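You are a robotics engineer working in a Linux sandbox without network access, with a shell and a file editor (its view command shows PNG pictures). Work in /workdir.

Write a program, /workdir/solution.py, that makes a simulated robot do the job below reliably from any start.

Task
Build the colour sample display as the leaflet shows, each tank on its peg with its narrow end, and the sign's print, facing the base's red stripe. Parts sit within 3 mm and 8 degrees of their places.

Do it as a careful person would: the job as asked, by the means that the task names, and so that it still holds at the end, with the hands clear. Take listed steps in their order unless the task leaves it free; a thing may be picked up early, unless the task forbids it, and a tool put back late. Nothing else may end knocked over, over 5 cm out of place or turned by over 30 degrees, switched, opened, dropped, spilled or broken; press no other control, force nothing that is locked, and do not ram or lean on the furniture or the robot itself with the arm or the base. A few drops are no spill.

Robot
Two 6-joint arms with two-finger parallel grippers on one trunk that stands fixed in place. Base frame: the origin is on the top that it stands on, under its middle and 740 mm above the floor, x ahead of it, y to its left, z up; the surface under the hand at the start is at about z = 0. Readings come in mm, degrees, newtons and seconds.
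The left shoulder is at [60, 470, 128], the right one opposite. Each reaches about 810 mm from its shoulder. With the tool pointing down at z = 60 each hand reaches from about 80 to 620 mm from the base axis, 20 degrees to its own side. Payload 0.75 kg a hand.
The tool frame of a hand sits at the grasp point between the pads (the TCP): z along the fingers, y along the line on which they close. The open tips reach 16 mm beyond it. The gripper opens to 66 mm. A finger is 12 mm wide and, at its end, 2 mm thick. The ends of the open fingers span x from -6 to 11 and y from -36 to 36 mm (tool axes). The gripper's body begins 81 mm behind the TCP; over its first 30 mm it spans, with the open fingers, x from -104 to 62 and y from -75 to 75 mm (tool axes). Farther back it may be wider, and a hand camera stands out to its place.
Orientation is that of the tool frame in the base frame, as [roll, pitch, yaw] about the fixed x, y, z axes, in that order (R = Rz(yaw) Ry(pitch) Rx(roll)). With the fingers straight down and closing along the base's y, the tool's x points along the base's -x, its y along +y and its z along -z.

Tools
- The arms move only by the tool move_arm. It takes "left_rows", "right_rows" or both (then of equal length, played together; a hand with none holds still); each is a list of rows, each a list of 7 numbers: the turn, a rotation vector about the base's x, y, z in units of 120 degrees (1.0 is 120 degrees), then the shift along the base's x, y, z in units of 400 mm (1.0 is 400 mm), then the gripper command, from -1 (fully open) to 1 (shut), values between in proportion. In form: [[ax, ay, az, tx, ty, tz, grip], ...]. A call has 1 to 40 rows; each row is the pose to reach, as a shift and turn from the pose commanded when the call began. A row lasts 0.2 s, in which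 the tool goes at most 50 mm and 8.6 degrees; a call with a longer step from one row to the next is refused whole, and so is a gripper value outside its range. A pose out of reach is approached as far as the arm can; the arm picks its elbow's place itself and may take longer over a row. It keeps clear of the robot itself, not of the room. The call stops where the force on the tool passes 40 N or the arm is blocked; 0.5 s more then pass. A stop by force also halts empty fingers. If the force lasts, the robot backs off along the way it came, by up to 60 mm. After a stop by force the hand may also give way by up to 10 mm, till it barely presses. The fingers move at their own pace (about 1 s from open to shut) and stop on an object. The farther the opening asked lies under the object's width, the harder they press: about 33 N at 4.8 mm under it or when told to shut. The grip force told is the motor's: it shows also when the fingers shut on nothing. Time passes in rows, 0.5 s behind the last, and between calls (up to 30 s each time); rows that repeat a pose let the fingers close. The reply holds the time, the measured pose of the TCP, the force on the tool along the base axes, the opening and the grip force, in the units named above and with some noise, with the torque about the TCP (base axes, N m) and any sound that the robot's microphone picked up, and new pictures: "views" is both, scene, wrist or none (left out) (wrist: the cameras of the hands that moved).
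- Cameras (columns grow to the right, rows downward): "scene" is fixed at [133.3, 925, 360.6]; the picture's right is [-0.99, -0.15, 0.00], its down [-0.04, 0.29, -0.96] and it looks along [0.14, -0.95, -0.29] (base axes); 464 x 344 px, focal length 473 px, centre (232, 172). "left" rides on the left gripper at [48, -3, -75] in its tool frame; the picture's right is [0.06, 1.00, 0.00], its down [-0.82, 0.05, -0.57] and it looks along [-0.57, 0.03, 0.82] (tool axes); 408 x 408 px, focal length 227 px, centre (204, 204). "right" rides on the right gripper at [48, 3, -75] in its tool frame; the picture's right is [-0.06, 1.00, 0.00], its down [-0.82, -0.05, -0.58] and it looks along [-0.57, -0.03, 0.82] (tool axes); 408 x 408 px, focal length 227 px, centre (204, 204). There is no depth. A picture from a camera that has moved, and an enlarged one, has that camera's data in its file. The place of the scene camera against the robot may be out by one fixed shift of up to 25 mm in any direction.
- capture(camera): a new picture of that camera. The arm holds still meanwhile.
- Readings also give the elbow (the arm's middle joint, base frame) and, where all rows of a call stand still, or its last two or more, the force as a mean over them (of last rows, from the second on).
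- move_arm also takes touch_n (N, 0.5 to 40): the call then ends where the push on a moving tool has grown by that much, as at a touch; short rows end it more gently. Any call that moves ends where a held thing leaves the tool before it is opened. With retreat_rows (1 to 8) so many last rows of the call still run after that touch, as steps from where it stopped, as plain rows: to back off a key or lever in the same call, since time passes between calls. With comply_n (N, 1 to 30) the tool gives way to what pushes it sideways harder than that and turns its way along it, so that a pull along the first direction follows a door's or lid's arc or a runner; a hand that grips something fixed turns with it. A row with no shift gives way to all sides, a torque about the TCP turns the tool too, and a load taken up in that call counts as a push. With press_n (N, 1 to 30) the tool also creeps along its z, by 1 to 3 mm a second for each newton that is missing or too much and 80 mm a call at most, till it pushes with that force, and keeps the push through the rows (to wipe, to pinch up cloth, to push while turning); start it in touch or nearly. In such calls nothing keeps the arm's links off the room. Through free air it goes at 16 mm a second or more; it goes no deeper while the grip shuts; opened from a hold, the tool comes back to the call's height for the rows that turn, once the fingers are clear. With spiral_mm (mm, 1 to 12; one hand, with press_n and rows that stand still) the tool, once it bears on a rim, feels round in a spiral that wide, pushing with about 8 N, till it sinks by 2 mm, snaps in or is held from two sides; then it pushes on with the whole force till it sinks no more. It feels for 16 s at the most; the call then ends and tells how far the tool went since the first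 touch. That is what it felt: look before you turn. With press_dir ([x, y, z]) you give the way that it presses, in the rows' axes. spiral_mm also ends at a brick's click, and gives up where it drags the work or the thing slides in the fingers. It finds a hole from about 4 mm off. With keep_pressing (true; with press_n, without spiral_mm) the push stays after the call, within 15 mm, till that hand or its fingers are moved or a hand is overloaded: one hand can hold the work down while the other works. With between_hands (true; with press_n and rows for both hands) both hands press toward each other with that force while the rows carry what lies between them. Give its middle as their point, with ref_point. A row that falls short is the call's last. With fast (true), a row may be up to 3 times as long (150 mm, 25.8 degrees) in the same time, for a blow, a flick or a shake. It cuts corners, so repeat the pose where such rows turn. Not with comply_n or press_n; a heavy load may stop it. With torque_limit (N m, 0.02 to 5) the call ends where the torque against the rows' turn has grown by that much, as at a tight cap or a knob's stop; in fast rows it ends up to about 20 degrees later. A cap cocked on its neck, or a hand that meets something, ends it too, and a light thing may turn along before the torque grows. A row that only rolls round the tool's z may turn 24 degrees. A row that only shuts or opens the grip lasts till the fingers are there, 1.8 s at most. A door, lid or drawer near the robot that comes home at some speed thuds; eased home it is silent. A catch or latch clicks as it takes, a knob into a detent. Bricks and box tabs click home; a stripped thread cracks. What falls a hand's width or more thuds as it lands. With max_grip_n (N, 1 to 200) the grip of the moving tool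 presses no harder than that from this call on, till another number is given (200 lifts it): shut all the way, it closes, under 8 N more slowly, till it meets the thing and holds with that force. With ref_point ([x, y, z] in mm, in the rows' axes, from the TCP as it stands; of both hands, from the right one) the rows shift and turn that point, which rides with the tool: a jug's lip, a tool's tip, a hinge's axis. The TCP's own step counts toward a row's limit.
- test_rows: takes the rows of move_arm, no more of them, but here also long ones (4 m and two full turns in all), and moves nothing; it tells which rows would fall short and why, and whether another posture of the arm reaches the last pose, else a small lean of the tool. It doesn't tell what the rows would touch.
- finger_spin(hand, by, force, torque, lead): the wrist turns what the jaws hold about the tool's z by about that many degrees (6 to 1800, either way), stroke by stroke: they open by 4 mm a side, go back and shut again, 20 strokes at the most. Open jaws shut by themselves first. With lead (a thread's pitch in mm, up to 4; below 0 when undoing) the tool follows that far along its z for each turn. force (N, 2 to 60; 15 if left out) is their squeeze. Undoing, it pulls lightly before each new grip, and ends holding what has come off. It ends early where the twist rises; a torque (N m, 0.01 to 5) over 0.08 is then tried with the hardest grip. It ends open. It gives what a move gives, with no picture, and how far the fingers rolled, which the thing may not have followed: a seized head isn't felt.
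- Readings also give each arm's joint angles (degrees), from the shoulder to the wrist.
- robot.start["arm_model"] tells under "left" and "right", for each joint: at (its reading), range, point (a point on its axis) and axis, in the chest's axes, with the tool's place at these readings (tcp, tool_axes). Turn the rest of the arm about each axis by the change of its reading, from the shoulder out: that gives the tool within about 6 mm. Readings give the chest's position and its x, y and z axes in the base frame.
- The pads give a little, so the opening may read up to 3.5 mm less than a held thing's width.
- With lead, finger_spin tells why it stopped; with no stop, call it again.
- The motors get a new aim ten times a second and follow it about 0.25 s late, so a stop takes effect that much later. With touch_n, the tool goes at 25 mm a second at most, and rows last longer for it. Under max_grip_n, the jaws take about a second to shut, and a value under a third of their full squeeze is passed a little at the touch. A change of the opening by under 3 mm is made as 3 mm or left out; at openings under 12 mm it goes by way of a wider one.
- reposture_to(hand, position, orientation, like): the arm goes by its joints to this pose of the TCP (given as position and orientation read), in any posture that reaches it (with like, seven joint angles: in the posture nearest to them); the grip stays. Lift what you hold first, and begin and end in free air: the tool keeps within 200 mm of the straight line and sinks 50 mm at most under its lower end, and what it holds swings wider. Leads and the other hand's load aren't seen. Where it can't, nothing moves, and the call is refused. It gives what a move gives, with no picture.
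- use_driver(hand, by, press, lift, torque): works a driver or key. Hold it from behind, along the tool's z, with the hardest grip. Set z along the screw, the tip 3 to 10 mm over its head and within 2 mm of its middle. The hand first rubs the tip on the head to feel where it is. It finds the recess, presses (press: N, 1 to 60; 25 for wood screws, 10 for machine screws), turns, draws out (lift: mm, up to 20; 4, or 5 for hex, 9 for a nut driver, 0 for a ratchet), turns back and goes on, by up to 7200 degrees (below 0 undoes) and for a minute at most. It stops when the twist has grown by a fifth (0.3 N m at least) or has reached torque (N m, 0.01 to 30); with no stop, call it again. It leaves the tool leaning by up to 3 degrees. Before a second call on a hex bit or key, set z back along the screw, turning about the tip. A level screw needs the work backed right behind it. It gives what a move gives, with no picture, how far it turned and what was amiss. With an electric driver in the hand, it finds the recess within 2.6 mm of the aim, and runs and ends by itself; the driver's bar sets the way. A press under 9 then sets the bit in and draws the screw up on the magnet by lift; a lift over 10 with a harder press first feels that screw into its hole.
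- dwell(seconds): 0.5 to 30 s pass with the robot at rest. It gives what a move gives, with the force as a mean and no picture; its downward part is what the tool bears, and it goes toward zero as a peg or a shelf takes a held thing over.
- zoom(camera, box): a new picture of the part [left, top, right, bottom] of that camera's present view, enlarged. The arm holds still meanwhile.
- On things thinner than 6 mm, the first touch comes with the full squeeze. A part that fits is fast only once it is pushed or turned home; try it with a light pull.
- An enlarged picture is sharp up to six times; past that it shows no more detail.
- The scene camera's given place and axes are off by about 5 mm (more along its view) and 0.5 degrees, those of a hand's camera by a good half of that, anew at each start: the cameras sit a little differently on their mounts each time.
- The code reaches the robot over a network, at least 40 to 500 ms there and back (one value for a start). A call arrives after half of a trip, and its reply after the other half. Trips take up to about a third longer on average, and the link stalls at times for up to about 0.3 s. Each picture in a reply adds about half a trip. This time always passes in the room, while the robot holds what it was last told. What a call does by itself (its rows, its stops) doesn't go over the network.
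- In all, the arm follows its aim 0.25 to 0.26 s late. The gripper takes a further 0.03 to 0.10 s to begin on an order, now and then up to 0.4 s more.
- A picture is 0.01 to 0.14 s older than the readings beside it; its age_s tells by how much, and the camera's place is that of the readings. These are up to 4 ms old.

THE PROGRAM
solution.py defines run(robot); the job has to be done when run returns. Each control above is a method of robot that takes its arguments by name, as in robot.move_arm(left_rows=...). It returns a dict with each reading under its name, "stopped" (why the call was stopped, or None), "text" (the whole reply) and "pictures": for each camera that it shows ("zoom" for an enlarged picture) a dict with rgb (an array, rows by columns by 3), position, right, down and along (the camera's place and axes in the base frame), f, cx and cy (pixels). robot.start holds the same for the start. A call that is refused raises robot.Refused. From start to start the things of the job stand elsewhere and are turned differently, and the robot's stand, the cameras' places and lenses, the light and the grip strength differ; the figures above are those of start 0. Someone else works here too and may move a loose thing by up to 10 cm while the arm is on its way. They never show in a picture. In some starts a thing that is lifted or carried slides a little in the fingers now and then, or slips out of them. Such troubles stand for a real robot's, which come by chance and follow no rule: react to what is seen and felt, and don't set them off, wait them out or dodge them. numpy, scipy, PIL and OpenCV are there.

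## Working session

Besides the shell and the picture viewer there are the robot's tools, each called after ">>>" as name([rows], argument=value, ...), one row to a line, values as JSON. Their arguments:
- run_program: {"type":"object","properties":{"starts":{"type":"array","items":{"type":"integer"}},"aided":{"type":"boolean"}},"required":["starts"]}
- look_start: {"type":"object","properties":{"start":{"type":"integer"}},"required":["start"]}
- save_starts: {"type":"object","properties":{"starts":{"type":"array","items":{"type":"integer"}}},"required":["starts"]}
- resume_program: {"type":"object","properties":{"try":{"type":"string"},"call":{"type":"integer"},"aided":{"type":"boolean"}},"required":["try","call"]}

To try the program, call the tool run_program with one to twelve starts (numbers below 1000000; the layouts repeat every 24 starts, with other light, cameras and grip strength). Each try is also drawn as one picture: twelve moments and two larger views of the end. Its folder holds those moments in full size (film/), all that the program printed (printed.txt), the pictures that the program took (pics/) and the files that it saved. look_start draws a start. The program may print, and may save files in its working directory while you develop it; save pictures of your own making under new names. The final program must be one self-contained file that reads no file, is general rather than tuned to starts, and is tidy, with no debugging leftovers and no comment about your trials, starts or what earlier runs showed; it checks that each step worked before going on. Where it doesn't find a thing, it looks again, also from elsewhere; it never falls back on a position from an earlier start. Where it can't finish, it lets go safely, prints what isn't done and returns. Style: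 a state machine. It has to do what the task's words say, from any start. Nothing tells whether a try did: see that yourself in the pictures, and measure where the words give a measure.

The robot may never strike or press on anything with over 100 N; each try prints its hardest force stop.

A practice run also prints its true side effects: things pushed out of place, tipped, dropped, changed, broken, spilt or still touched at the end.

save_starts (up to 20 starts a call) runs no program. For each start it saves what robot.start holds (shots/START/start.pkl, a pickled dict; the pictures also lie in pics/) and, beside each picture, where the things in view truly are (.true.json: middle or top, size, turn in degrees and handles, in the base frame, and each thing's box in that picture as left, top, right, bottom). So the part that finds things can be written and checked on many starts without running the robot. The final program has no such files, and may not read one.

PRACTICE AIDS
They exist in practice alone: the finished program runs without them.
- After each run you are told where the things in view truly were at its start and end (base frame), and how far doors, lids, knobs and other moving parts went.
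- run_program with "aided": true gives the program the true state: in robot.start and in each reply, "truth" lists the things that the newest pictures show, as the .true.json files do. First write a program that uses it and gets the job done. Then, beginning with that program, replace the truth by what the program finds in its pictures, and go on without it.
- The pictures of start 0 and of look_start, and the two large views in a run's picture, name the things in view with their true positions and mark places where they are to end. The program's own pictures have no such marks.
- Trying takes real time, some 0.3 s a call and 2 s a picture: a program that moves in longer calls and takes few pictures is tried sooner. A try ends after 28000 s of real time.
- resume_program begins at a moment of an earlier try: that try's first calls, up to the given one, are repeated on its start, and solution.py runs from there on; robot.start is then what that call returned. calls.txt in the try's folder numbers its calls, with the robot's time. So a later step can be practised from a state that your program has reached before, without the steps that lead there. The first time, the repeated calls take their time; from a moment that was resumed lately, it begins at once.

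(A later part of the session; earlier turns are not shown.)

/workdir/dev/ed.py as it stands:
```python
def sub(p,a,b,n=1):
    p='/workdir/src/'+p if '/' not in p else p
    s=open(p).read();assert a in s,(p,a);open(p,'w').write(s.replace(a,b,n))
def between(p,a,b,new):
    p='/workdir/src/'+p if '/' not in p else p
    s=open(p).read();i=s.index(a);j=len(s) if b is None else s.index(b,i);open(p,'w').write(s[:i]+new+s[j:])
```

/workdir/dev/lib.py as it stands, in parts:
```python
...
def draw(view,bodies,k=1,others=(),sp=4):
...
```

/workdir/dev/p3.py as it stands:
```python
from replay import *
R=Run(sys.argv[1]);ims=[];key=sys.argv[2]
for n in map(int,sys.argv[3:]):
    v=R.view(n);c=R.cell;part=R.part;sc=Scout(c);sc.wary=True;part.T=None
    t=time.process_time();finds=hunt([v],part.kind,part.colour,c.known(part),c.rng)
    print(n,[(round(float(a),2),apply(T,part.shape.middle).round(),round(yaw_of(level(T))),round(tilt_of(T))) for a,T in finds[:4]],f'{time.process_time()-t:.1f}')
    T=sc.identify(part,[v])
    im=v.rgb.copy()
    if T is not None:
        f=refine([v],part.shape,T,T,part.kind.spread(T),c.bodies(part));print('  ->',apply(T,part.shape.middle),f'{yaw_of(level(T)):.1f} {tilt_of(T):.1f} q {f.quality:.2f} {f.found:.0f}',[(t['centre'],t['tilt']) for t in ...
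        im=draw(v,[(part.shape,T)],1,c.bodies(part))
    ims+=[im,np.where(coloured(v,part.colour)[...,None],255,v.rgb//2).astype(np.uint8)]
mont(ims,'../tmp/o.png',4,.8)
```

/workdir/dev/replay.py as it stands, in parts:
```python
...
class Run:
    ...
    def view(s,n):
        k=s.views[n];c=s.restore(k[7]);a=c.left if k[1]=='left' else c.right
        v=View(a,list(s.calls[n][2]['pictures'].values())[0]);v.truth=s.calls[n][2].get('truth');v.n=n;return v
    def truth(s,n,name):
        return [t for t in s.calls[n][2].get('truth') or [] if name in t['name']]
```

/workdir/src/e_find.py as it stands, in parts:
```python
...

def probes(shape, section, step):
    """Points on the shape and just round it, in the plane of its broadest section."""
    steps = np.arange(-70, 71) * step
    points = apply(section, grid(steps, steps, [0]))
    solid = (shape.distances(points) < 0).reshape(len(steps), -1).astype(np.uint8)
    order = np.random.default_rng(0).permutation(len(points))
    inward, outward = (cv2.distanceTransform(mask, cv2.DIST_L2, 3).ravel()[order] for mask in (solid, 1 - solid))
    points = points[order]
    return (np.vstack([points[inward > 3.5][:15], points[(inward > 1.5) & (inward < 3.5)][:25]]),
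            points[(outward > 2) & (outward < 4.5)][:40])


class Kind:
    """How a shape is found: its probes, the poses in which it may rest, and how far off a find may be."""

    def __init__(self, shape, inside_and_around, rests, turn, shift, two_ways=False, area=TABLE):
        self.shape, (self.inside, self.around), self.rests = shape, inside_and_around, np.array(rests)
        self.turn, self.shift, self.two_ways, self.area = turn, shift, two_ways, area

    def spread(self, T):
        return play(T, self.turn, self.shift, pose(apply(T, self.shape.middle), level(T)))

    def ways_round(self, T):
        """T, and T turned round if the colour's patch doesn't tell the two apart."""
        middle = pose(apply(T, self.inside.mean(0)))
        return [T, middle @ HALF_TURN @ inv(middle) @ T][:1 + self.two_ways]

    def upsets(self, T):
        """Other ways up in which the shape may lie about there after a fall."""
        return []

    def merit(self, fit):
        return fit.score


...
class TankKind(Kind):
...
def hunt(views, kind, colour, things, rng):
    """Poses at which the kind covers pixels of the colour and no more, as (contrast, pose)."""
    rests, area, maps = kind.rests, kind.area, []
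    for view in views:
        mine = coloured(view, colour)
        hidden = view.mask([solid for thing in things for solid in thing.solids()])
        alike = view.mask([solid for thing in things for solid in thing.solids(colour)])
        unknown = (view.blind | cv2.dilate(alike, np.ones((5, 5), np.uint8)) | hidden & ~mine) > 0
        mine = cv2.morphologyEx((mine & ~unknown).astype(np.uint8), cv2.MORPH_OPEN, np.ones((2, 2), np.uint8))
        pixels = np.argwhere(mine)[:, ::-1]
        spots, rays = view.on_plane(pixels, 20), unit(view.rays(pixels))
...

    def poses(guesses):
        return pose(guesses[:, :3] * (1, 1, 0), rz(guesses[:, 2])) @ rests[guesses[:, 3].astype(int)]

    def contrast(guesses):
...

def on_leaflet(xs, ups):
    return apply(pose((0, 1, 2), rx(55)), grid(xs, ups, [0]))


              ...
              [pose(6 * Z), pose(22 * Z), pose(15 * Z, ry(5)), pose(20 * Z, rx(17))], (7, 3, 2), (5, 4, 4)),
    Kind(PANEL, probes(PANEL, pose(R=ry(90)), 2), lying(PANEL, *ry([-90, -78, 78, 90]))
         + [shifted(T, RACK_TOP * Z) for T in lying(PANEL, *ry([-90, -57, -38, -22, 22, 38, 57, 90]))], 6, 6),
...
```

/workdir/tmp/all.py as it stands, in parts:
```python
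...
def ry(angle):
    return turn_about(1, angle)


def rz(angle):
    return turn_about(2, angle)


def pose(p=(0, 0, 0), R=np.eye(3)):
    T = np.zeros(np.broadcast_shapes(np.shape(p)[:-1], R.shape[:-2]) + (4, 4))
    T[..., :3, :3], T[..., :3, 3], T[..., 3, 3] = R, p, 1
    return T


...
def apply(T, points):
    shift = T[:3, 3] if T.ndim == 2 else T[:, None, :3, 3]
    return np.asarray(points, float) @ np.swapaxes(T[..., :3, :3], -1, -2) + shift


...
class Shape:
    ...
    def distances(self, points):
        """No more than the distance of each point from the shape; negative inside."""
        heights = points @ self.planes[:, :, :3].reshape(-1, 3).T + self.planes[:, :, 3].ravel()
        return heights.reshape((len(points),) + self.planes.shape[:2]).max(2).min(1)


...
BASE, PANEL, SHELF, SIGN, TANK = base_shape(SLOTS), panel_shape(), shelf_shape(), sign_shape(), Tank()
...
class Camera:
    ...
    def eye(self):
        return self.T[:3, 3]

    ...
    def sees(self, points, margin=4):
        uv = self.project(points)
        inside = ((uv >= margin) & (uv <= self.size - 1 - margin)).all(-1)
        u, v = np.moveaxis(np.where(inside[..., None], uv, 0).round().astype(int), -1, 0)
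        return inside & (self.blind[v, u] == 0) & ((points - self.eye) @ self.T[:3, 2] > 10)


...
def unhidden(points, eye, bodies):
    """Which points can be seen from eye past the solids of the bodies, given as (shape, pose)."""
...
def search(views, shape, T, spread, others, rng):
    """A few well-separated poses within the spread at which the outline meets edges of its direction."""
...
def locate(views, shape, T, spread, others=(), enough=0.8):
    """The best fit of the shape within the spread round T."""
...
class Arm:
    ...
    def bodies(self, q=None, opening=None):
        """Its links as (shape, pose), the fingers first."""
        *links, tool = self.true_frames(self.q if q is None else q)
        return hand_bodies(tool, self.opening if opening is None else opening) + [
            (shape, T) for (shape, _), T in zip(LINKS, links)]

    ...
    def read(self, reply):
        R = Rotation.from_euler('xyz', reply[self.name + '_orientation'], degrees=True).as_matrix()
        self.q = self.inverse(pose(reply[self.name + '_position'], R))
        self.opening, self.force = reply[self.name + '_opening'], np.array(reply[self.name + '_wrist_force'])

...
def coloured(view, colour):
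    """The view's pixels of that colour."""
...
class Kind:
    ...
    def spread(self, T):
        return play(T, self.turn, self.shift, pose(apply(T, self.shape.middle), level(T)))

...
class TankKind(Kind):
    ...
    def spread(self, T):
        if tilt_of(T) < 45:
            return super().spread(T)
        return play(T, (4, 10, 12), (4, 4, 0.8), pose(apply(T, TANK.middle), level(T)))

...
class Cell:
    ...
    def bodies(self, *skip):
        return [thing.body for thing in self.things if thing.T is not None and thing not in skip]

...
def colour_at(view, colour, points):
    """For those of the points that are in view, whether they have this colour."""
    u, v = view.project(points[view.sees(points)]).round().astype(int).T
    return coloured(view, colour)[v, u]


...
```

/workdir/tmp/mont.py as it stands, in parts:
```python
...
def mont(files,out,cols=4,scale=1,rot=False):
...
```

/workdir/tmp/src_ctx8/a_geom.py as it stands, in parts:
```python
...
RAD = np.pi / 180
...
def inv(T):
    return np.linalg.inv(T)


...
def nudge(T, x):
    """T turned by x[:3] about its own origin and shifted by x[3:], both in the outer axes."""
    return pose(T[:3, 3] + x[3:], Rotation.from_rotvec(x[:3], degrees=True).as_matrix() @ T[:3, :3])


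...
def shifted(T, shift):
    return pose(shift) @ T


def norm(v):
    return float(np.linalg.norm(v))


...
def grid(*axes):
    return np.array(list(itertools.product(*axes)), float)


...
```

View /workdir/tmp/o.png

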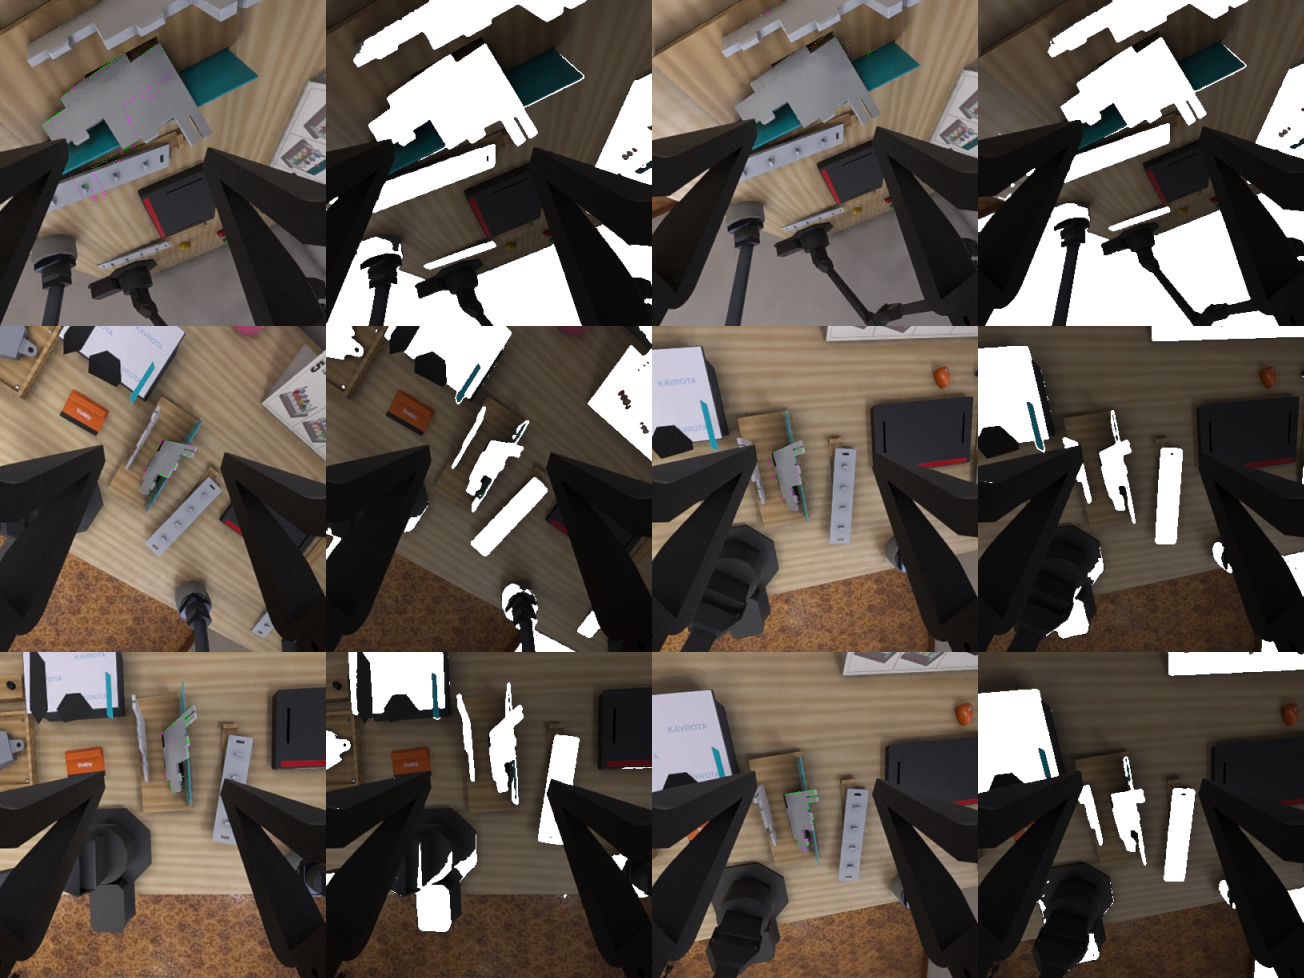

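```bash
cd /workdir/dev; cat > p4.py <<'E'
from replay import *
R=Run('18_2');ims=[]
rng=np.random.default_rng(0)
V=[R.view(n) for n in (81,82,87,123)];c=R.cell;part=R.part;part.T=None;B=c.bodies(part)
for s in (38,-38):
  T0=pose((270,289,64),rz(-84)@ry(s))@pose(-PANEL.middle)
  for v in V:
    t=time.process_time()
    f=locate([v],PANEL,T0,part.kind.spread(T0),B)
    print(s,v.n,apply(f.T,PANEL.middle),Rotation.from_matrix(f.T[:3,:3]).as_euler('ZYX',degrees=True),f'q {f.quality:.2f} {f.found:.0f} {time.process_time()-t:.1f}')
    if s==38: ims.append(draw(v,[(PANEL,f.T)],2,B))
mont(ims[:2],'../tmp/o.png',2,.8)
E
python3 p4.py
```

```text
38 81 [269.25 291.67  64.86] [-87.14  37.61  -6.21] q 0.82 190 0.1
38 82 [269.39 291.87  65.06] [-87.16  37.68  -6.2 ] q 0.84 169 0.1
38 87 [269.19 291.78  66.97] [-87.06  37.06  -5.53] q 0.80 68 0.9
38 123 [270.79 290.9   65.86] [-87.66  37.11  -6.29] q 0.84 68 0.5
-38 81 [274.87 270.57  79.07] [-82.37 -43.47   7.14] q 0.54 79 1.2
-38 82 [253.53 274.26  76.7 ] [-90.2  -38.23   5.36] q 0.56 50 1.0
-38 87 [270.95 308.44  64.01] [-84.14 -43.81   3.82] q 0.61 47 0.7
-38 123 [270.16 297.65  62.33] [-88.89 -30.09  -7.56] q 0.52 34 0.6
```

View /workdir/tmp/o.png

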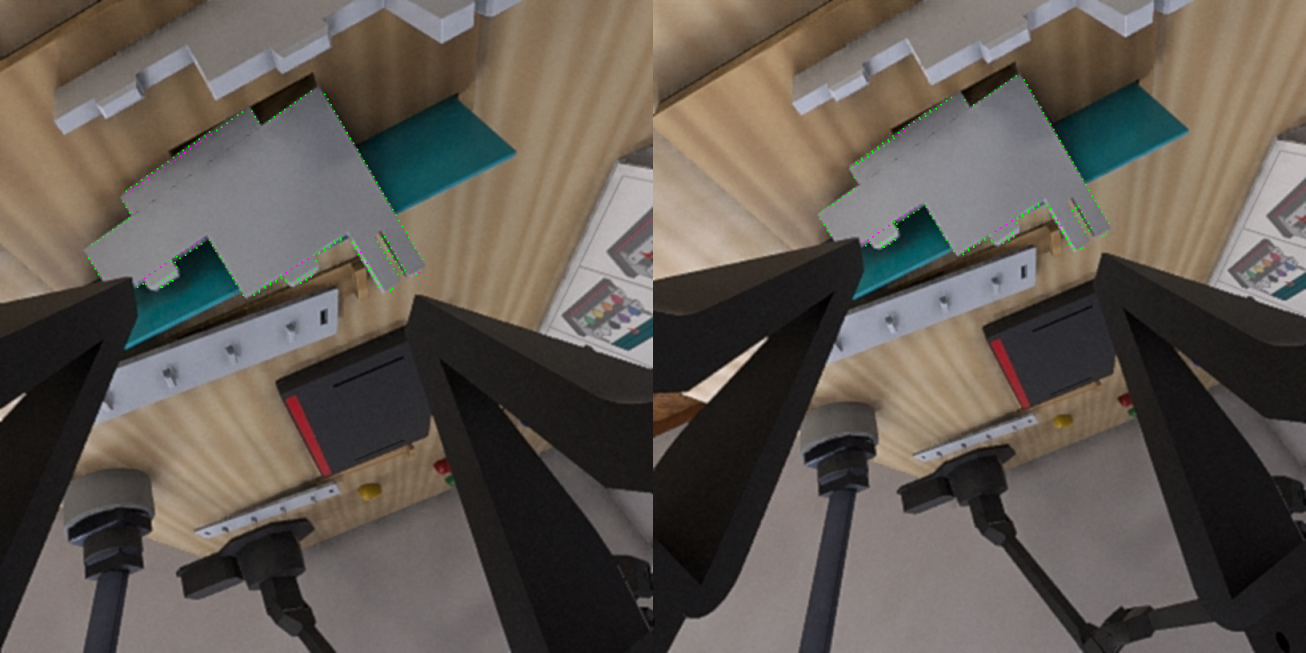

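```bash
cd /workdir; cat > dev/e1.py <<'E'
from ed import *
between('e_find.py','def probes(','class Kind:','''def probes(shape, section, step, count=40):
    """Points on the shape and just round it, in the plane of its broadest section."""
    steps = np.arange(-70, 71) * step
    points = apply(section, grid(steps, steps, [0]))
    solid = (shape.distances(points) < 0).reshape(len(steps), -1).astype(np.uint8)
    order = np.random.default_rng(0).permutation(len(points))
    inward, outward = (cv2.distanceTransform(mask, cv2.DIST_L2, 3).ravel()[order] for mask in (solid, 1 - solid))
    points = points[order]
    return (np.vstack([points[inward > 3.5][:15], points[(inward > 1.5) & (inward < 3.5)][:count - 15]]),
            points[(outward > 2) & (outward < 4.5)][:count])


''')
sub('e_find.py','''        self.turn, self.shift, self.two_ways, self.area = turn, shift, two_ways, area
''','''        self.turn, self.shift = np.broadcast_to(turn, 3), np.broadcast_to(shift, 3)
        self.two_ways, self.area = two_ways, area
''')
between('e_find.py','    def poses(guesses):','def on_leaflet','''    def contrast(poses):
        points = apply(poses, np.vstack([kind.inside, kind.around])).astype(np.float32)
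        sums = 0
        for view, layers, _ in maps:
            local = (points - view.eye.astype(np.float32)) @ view.T[:3, :3].astype(np.float32)
            scale = np.float32(view.f) / np.maximum(local[..., 2], 1)
            u, v = (local[..., k] * scale + np.float32(view.centre[k]) for k in range(2))
            sums = sums + cv2.remap(layers, u, v, cv2.INTER_LINEAR)
        inside, around = (part.mean(1) for part in np.split(sums, [len(kind.inside)], 1))
        return inside[:, 0] / (inside[:, 1] + 0.25) - around[:, 0] / (around[:, 1] + 0.05)

    def leaders(poses, count):
        poses = poses[((poses[:, :2, 3] > area[0]) & (poses[:, :2, 3] < area[1])).all(1)]
        poses, chosen = poses[np.argsort(-contrast(poses))] if len(poses) else poses, []
        while len(poses) and len(chosen) < count:
            chosen.append(poses[0])
            alike = (poses[:, :3, :3] * poses[0, :3, :3]).sum((1, 2)) > 1 + 2 * np.cos(30 * RAD)
            poses = poses[~alike | (np.linalg.norm(poses[:, :3, 3] - poses[0, :3, 3], axis=1) > 0.4 * size)]
        return np.array(chosen).reshape(-1, 4, 4)

    count, size, middle = 4000, norm(kind.shape.box[0] - kind.shape.middle), pose(kind.shape.middle)
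    poses = pose(R=rz(rng.uniform(-180, 180, count))) @ rng.choice(kind.rests, count)
    points = np.einsum('nij,nj->ni', poses[:, :3], np.c_[rng.choice(kind.inside, count), np.ones(count)])
    eyes, rays = np.split(rng.choice(seeds, count), 2, 1)
    poses = shifted(poses, eyes + rays * (points - eyes)[:, 2:] / rays[:, 2:] - points)
    reach = np.r_[[6 * kind.turn[:2].min()] * 2, 60, size, size, 4 * kind.shift[2]]
    for step in np.geomspace(0.3, 0.02, 10):
        best = leaders(poses, 12)
        poses = np.repeat(best @ middle, 50, 0)
        jitter = step * reach * rng.standard_normal((len(poses), 6)) * rng.random((len(poses), 1))
        poses = np.vstack([best, nudge(poses, jitter) @ inv(middle)])
    poses = leaders(poses, 6)
    return list(zip(contrast(poses), poses)) if len(poses) else []


''')
sub('e_find.py','rests, area, maps = kind.rests, kind.area, []','area, maps = kind.area, []')
sub('e_find.py','probes(PANEL, pose(R=ry(90)), 2)','probes(PANEL, pose(R=ry(90)), 2, 120)')
sub('a_geom.py','''    return pose(T[:3, 3] + x[3:], Rotation.from_rotvec(x[:3], degrees=True).as_matrix() @ T[:3, :3])''','''    return pose(T[..., :3, 3] + x[..., 3:], Rotation.from_rotvec(x[..., :3], degrees=True).as_matrix() @ T[..., :3, :3])''')
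E
python3 -c "import sys;sys.path.insert(0,'dev');exec(open('dev/e1.py').read())"; cd dev; python3 p3.py 18_2 panel 81 82 87 89 101 123
```

```text
81 [(0.66, array([270., 274.,  18.]), 96, 100), (0.54, array([268., 281.,  57.]), 96, 62), (0.5, array([292., 277.,  47.]), -97, 57), (0.46, array([267., 275.,   2.]), -46, 98)] 0.3
  -> [269.25 291.66  64.83] -83.3 38.0 q 0.82 190 [([270.0, 289.0, 64.0], 38), ([294.0, 370.0, 64.0], 0)]
82 [(0.68, array([267., 298.,  73.]), -79, 31), (0.59, array([268., 271.,  20.]), -84, 96), (0.54, array([297., 292.,  73.]), 79, 41), (0.53, array([266., 279.,  53.]), 99, 60)] 0.3
  -> [269.4  291.86  65.03] -83.4 38.2 q 0.84 169 [([270.0, 289.0, 64.0], 38), ([294.0, 370.0, 64.0], 0)]
87 [(0.59, array([272., 284.,  54.]), -80, 50), (0.46, array([268., 301.,  76.]), 95, 25), (0.45, array([284., 271.,   4.]), -76, 86), (0.42, array([269., 277.,  55.]), 94, 61)] 0.3
  -> [270.98 288.5   54.45] -80.4 47.9 q 0.74 59 [([270.0, 289.0, 64.0], 38), ([294.0, 370.0, 64.0], 0)]
89 [(0.56, array([270., 283.,  53.]), -81, 55), (0.44, array([269., 313.,  72.]), -97, 31), (0.39, array([281., 282.,  52.]), 52, 60), (0.39, array([264., 282.,  58.]), 84, 56)] 0.2
  -> [269.85 291.15  65.1 ] -83.4 38.4 q 0.80 58 [([270.0, 289.0, 64.0], 38), ([294.0, 370.0, 64.0], 0)]
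101 [(0.57, array([271., 284.,  54.]), -81, 49), (0.45, array([288., 282.,  13.]), -81, 57), (0.43, array([264., 281.,  64.]), 88, 53), (0.4, array([309., 277.,  14.]), 48, 78)] 0.2
  -> [267.53 290.93  69.89] -84.0 36.3 q 0.81 76 [([270.0, 289.0, 64.0], 38), ([294.0, 370.0, 64.0], 0)]
123 [(0.62, array([268., 287.,  66.]), -83, 44), (0.42, array([260., 274.,   4.]), -82, 84), (0.4, array([261., 273.,  14.]), 94, 79), (0.39, array([298., 296.,  70.]), 74, 33)] 0.3
  -> [266.98 290.32  40.1 ] -82.4 42.6 q 0.71 39 [([270.0, 289.0, 64.0], 38), ([294.0, 370.0, 64.0], 0)]
```

```bash
cd /workdir/dev; python3 - <<'E'
import glob,re,collections,numpy as np
D=collections.defaultdict(list)
for f in glob.glob('../runs/01[68]_*/trace.txt'):
    if '018_start2/' in f or '018_start4/' in f or '018_start0/' in f: continue
    st=''
    for l in open(f):
        if '== ' in l: st=l.split('== ')[1].split()[0]
        m=re.search(r'recognise (.*?) (True|False) .* q \[(.*?)\]',l)
        if m:
            name='tank' if 'tank' in m[1] else m[1]
            D[name,st,m[2]].append(max(map(float,m[3].split(','))))
for k,v in sorted(D.items()): print(k,len(v),np.sort(v)[:8],np.median(v))
E
cat > p5.py <<'E'
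from replay import *
D=collections.defaultdict(list)
for run in sys.argv[1:]:
    R=Run(run)
    for k in R.fits:
        _,ns,Ts,name,T0,T,q,n=k
        st=[s for s in R.states if s[2]<n][-1][1]
        if name in('PANEL','SHELF','SIGN','TANK') and st in('find_part','pick') and len(ns)==1 and ns[0]==n and q>0.7:
            v=R.view(n);c=R.cell;p=R.part
            if p is None or p.shape is not globals()[name]: continue
            pts=apply(T,p.kind.inside);pts=pts[v.sees(pts)];col={'PANEL':'grey','SHELF':'grey'}.get(name,p.colour)
            D[name,st].append(round(float((colour_at(v,col,pts)&unhidden(pts,v.eye,c.bodies(p))).sum()/(len(pts)+1)),2))
for k,v in sorted(D.items()): print(k,len(v),np.sort(v)[:10],np.median(v))
E
python3 p5.py 16_8 16_9 16_10 16_11 16_13 16_14 16_15 16_16 16_17 18_1 18_3 18_5 18_6 18_7 18_20 18_21 18_22
```

```text
('shelf', 'find_part', 'True') 43 [0.75 0.76 0.76 0.78 0.78 0.78 0.78 0.78] 0.87
('shelf', 'pick', 'True') 43 [0.79 0.83 0.84 0.86 0.86 0.87 0.87 0.87] 0.9
('side panel', 'find_part', 'False') 8 [0.07 0.21 0.22 0.24 0.24 0.25 0.42 0.44] 0.24
('side panel', 'find_part', 'True') 40 [0.74 0.74 0.75 0.76 0.76 0.78 0.78 0.79] 0.845
('side panel', 'pick', 'True') 41 [0.69 0.71 0.71 0.73 0.74 0.75 0.75 0.77] 0.87
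('sign', 'find_part', 'True') 20 [0.77 0.78 0.78 0.81 0.82 0.82 0.82 0.82] 0.88
('sign', 'pick', 'True') 20 [0.8  0.83 0.83 0.86 0.86 0.91 0.92 0.94] 0.95
('stock', 'find_rack', 'True') 9 [0.73 0.75 0.75 0.81 0.82 0.82 0.84 0.89] 0.82
('stock', 'take_stock', 'False') 3 [0.46 0.5  0.51] 0.5
('stock', 'take_stock', 'True') 12 [0.65 0.69 0.73 0.75 0.81 0.83 0.83 0.85] 0.83
('tank', 'find_part', 'False') 34 [0.   0.   0.   0.01 0.01 0.01 0.02 0.02] 0.13
('tank', 'find_part', 'True') 283 [0.56 0.68 0.69 0.69 0.69 0.7  0.71 0.71] 0.85
('tank', 'pick', 'False') 4 [0.   0.29 0.78 0.87] 0.535
('tank', 'pick', 'True') 271 [0.59 0.63 0.66 0.68 0.68 0.69 0.69 0.7 ] 0.83
('PANEL', 'find_part') 33 [0.76 0.79 0.8  0.81 0.83 0.83 0.83 0.83 0.83 0.83] 0.83
('PANEL', 'pick') 32 [0.79 0.81 0.82 0.82 0.83 0.83 0.83 0.83 0.83 0.83] 0.83
('SHELF', 'find_part') 35 [0.97 0.97 0.97 0.98 0.98 0.98 0.98 0.98 0.98 0.98] 0.98
('SHELF', 'pick') 35 [0.96 0.96 0.96 0.96 0.96 0.96 0.96 0.96 0.96 0.96] 0.97
('SIGN', 'find_part') 16 [0.17 0.2  0.37 0.41 0.54 0.59 0.63 0.63 0.66 0.66] 0.645
('SIGN', 'pick') 16 [0.55 0.59 0.61 0.63 0.64 0.67 0.67 0.68 0.7  0.71] 0.69
('TANK', 'find_part') 342 [0.44 0.51 0.51 0.51 0.51 0.54 0.56 0.59 0.59 0.59] 0.9
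('TANK', 'pick') 210 [0.   0.59 0.66 0.68 0.68 0.68 0.68 0.71 0.73 0.73] 0.9
```

```bash
cd /workdir/runs; grep -B7 -A9 -E "recognise .*tank False.*q \[0\.(78|87)\]" 01[68]_*/trace.txt | grep -v "^--" | cut -c1-190 | head -60; grep -E "side panel False" 016_*/trace.txt | cut -c1-170
```

```text
018_start21/trace.txt-[366 688s]   closed 27.7
018_start21/trace.txt-[369 693s] FORCED DROP white tank [158.  -71.5  91.6] y175.9 t9.2
018_start21/trace.txt-[371 695s] !!! SETBACK the part has left the fingers openings [0.0, 65.9]
018_start21/trace.txt-[373 698s] == find_part white tank
018_start21/trace.txt-[376 706s]  recognise white tank True [208.2 -78.1  17.3] y-144.4 t108.6 d [  -6.4 -110.1   26.7   32.1  -17.9   17.2] q [0.17, 0.11, 0.41, 0.41, 0.78, 0.45, 0.8, 0.43,
018_start21/trace.txt-[376 706s]  plan ('13.4', 'right', 'R10', 52, array([-7.,  0.,  7.]), 'lean 49', 'goal [ 437.5 -373.9    2.5]') 3.3s
018_start21/trace.txt-[376 706s] == pick white tank
018_start21/trace.txt:[380 724s]  recognise white tank False [208.2 -78.1  17.3] y-144.4 t108.6 d [0. 0. 0. 0. 0. 0.] q [0.78] 0.1s
018_start21/trace.txt-[380 724s] !!! SETBACK the part is not where it was openings [44.1, 65.9]
018_start21/trace.txt-[381 726s] == find_part white tank
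018_start21/trace.txt-[385 735s]  recognise white tank True [211.4 -83.1  17.9] y-162.2 t105.4 d [16.   8.2  6.1  3.2 -5.   0.6] q [0.89, 0.37] 0.6s
018_start21/trace.txt-[385 735s]  plan ('9.5', 'right', 'R10', 52, array([-2.1,  0. ,  7. ]), 'lean 62', 'goal [ 432.7 -256.5    2.5]') 1.9s
018_start21/trace.txt-[385 735s] == pick white tank
018_start21/trace.txt-[387 741s]  recognise white tank True [209.7 -83.8  18.5] y-166.5 t104.9 d [ 3.   1.4 -0.  -1.7 -0.7  0.6] q [0.9] 0.3s
018_start21/trace.txt-[391 746s]   settle 3 steps, off 0.3 F 2.5
018_start21/trace.txt-[392 748s]   closed 50.6
018_start21/trace.txt-[394 751s]  plan ('2.8', 'right', 'R10', 52, array([-2.4,  0. ,  6.4]), 'lean 62', 'goal [ 153.3 -151.5    2.5]') 0.4s
018_start23/trace.txt-[554 1060s] !!! SETBACK stopped in row 3 (right hand): the held thing left the tool; the commanded pose is now the measured one openings [66.0, 0.0]
018_start23/trace.txt-[556 1063s] == find_part red tank
018_start23/trace.txt-[560 1068s]  recognise red tank False [ 305.5 -578.1    0. ] y-55.3 t0.1 d [0. 0. 0. 0. 0. 0.] q [0.01, 0.02] 1.8s
018_start23/trace.txt-[561 1068s]  identify red tank [ 213.9 -668.4   -0. ] y1.4 t0.0 3.1s
018_start23/trace.txt-[563 1076s]  recognise red tank True [ 202.3 -672.8   16.2] y70.5 t105.0 d [-26.7 106.5  47.8 -11.6  -4.4  16.2] q [0.37, 0.37, 0.38, 0.47, 0.56, 0.49, 0.48, 0.48, 0.35
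018_start23/trace.txt-[563 1076s]  plan ('39.0', 'right', 'R0', 52, array([ 0.,  0., 14.]), 'lean 43', 'goal [191.9   7.3   0. ]') 0.4s
018_start23/trace.txt-[563 1076s] == pick red tank
018_start23/trace.txt:[565 1093s]  recognise red tank False [ 202.3 -672.8   16.2] y70.5 t105.0 d [0. 0. 0. 0. 0. 0.] q [0.87] 0.2s
018_start23/trace.txt-[565 1093s] !!! SETBACK the part is not where it was openings [66.0, 65.7]
018_start23/trace.txt-[566 1095s] == find_part red tank
018_start23/trace.txt-[568 1097s]  recognise red tank True [ 216.3 -658.    19.8] y-175.9 t125.9 d [ -1.1 -51.9 154.9  14.   14.7   3.6] q [0.58, 0.41, 0.61, 0.53, 0.59, 0.46, 0.64, 0.46, 0.
018_start23/trace.txt-[568 1097s]  plan None 0.1s
018_start23/trace.txt-[568 1097s] !!! SETBACK there is no way to take it to its place openings [66.0, 65.7]
018_start23/trace.txt-[568 1097s] == find_part red tank
018_start23/trace.txt-[570 1109s]  recognise red tank True [ 202.3 -660.1   22.5] y-81.9 t141.5 d [  3.  -22.5  57.2 -14.   -2.1   2.7] q [0.48, 0.37, 0.62, 0.62, 0.6, 0.67, 0.74, 0.58, 0.7,
018_start23/trace.txt-[570 1109s]  plan None 2.2s
018_start23/trace.txt-[570 1109s] !!! SETBACK there is no way to take it to its place openings [66.0, 65.7]
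016_start16/trace.txt:[66 166s]  recognise side panel False [338.5 275.8  18.6] y99.5 t0.3 d [0. 0. 0. 0. 0. 0.] q [0.22] 1.2s
016_start16/trace.txt:[75 190s]  recognise side panel False [357.8 339.8   4.6] y-81.7 t91.1 d [0. 0. 0. 0. 0. 0.] q [0.42] 1.0s
016_start16/trace.txt:[85 216s]  recognise side panel False [ -8.6 -10.7   2.7] y-90.0 t90.6 d [0. 0. 0. 0. 0. 0.] q [0.25] 1.1s
016_start16/trace.txt:[90 225s]  recognise side panel False [240.  410.9  -7. ] y-169.8 t86.9 d [0. 0. 0. 0. 0. 0.] q [0.24] 1.6s
016_start16/trace.txt:[99 250s]  recognise side panel False [ 531.8 -632.4    4.1] y-87.4 t90.7 d [0. 0. 0. 0. 0. 0.] q [0.44] 1.2s
016_start16/trace.txt:[128 314s]  recognise side panel False [247.8 412.3  -5.9] y-175.1 t86.3 d [0. 0. 0. 0. 0. 0.] q [0.21] 1.3s
016_start16/trace.txt:[155 366s]  recognise side panel False [ 41.6 298.2   0.1] y-11.0 t88.9 d [0. 0. 0. 0. 0. 0.] q [0.07] 1.4s
016_start16/trace.txt:[174 406s]  recognise side panel False [ 714.3 -693.6    2.7] y3.8 t89.1 d [0. 0. 0. 0. 0. 0.] q [0.24] 1.3s
```

```bash
cd /workdir/dev; cut -c1-200 ../runs/018_start23/trace.txt | grep -n "" | sed -n '/FORCED DROP red/,/563 1076s\]  plan/p'; python3 - <<'E'
from replay import *
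ims=[]
for run,n in (('18_21',380),('18_23',565),('18_23',563)):
    R=Run(run);v=R.view(n);p=R.part;c=R.cell
    k=[k for k in R.fits if k[1]==[n]];k=max(k,key=lambda k:k[6]);T=k[5]
    pts=apply(T,p.kind.inside);print(v.sees(pts).mean(),unhidden(pts,v.eye,c.bodies(p)).mean(),colour_at(v,p.colour,pts).mean(),R.truth(n,p.colour+' sample'),c.walls.T[:2,3])
    ims+=[draw(v,[(TANK,T)],1),np.where(coloured(v,p.colour)[...,None],255,v.rgb//2).astype(np.uint8)]
mont(ims,'../tmp/o.png',6,.55)
E
```

```text
239:[531 1011s] FORCED DROP red tank [ 284.6 -592.6  104.4] y-16.3 t19.9
240:[533 1014s] !!! SETBACK the part has left the fingers openings [66.0, 0.0]
241:[535 1017s] == find_part red tank
242:[538 1022s]  recognise red tank False [ 262.5 -579.8    0. ] y-16.9 t0.1 d [0. 0. 0. 0. 0. 0.] q [0.13, 0.1] 1.5s
243:[539 1022s]  identify red tank [ 305.1 -578.7    0. ] y-56.1 t0.0 1.0s
244:[541 1028s]  recognise red tank True [ 307.1 -578.6   -0. ] y-55.4 t0.1 d [ 0.1  0.   0.6  2.   0.2 -0. ] q [0.8, 0.51, 0.89, 0.71, 0.66, 0.65, 0.69, 0.67, 0.69, 0.49, 0.55, 0.55, 0.6, 0.51, 0.52, 0.5
245:[541 1028s]  plan ('4.2', 'right', 'D', 29.5, array([-0. ,  8. ,  7.9]), 'lean 10', 'goal [293.8  19.   56.4]') 0.3s
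246:[541 1028s] == pick red tank
247:[547 1049s]  recognise red tank True [ 305.5 -578.1    0. ] y-55.3 t0.1 d [ 0.  -0.   0.1 -1.6  0.5  0. ] q [0.89] 0.5s
248:[550 1053s]   settle 2 steps, off 0.8 F 3.2
249:[551 1054s]   closed 27.7
250:[553 1058s]  plan ('2.7', 'right', 'D', 29.5, array([-0. ,  7.4,  8.2]), 'lean 10', 'goal [293.8  19.   56.4]') 0.1s
251:[553 1058s] == seat red tank
252:[554 1060s] !!! SETBACK stopped in row 3 (right hand): the held thing left the tool; the commanded pose is now the measured one openings [66.0, 0.0]
253:[556 1063s] == find_part red tank
254:[560 1068s]  recognise red tank False [ 305.5 -578.1    0. ] y-55.3 t0.1 d [0. 0. 0. 0. 0. 0.] q [0.01, 0.02] 1.8s
255:[561 1068s]  identify red tank [ 213.9 -668.4   -0. ] y1.4 t0.0 3.1s
256:[563 1076s]  recognise red tank True [ 202.3 -672.8   16.2] y70.5 t105.0 d [-26.7 106.5  47.8 -11.6  -4.4  16.2] q [0.37, 0.37, 0.38, 0.47, 0.56, 0.49, 0.48, 0.48, 0.35, 0.39, 0.38, 0.38, 0.35, 0.39, 
257:[563 1076s]  plan ('39.0', 'right', 'R0', 52, array([ 0.,  0., 14.]), 'lean 43', 'goal [191.9   7.3   0. ]') 0.4s
0.0 1.0 nan [{'name': 'white sample tank', 'centre': [202.0, -87.0, 13.0], 'size': [29.0, 52.0, 27.0], 'yaw': 19.0, 'tilt': 106, 'foot_top_z': [-5.0, 31.0]}] [ 735. -580.]
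0.0 1.0 nan [{'name': 'red sample tank', 'centre': [214.0, -670.0, 12.0], 'size': [29.0, 52.0, 27.0], 'yaw': 75.0, 'tilt': 125, 'foot_top_z': [-11.0, 34.0]}] [ 745. -690.]
1.0 1.0 1.0 [{'name': 'red sample tank', 'centre': [214.0, -670.0, 12.0], 'size': [29.0, 52.0, 27.0], 'yaw': 75.0, 'tilt': 125, 'foot_top_z': [-11.0, 34.0]}] [ 745. -690.]<stdin>:6: RuntimeWarning: Mean of empty slice.
numpy/_core/_methods.py:144: RuntimeWarning: invalid value encountered in scalar divide
  ret = ret.dtype.type(ret / rcount)
```

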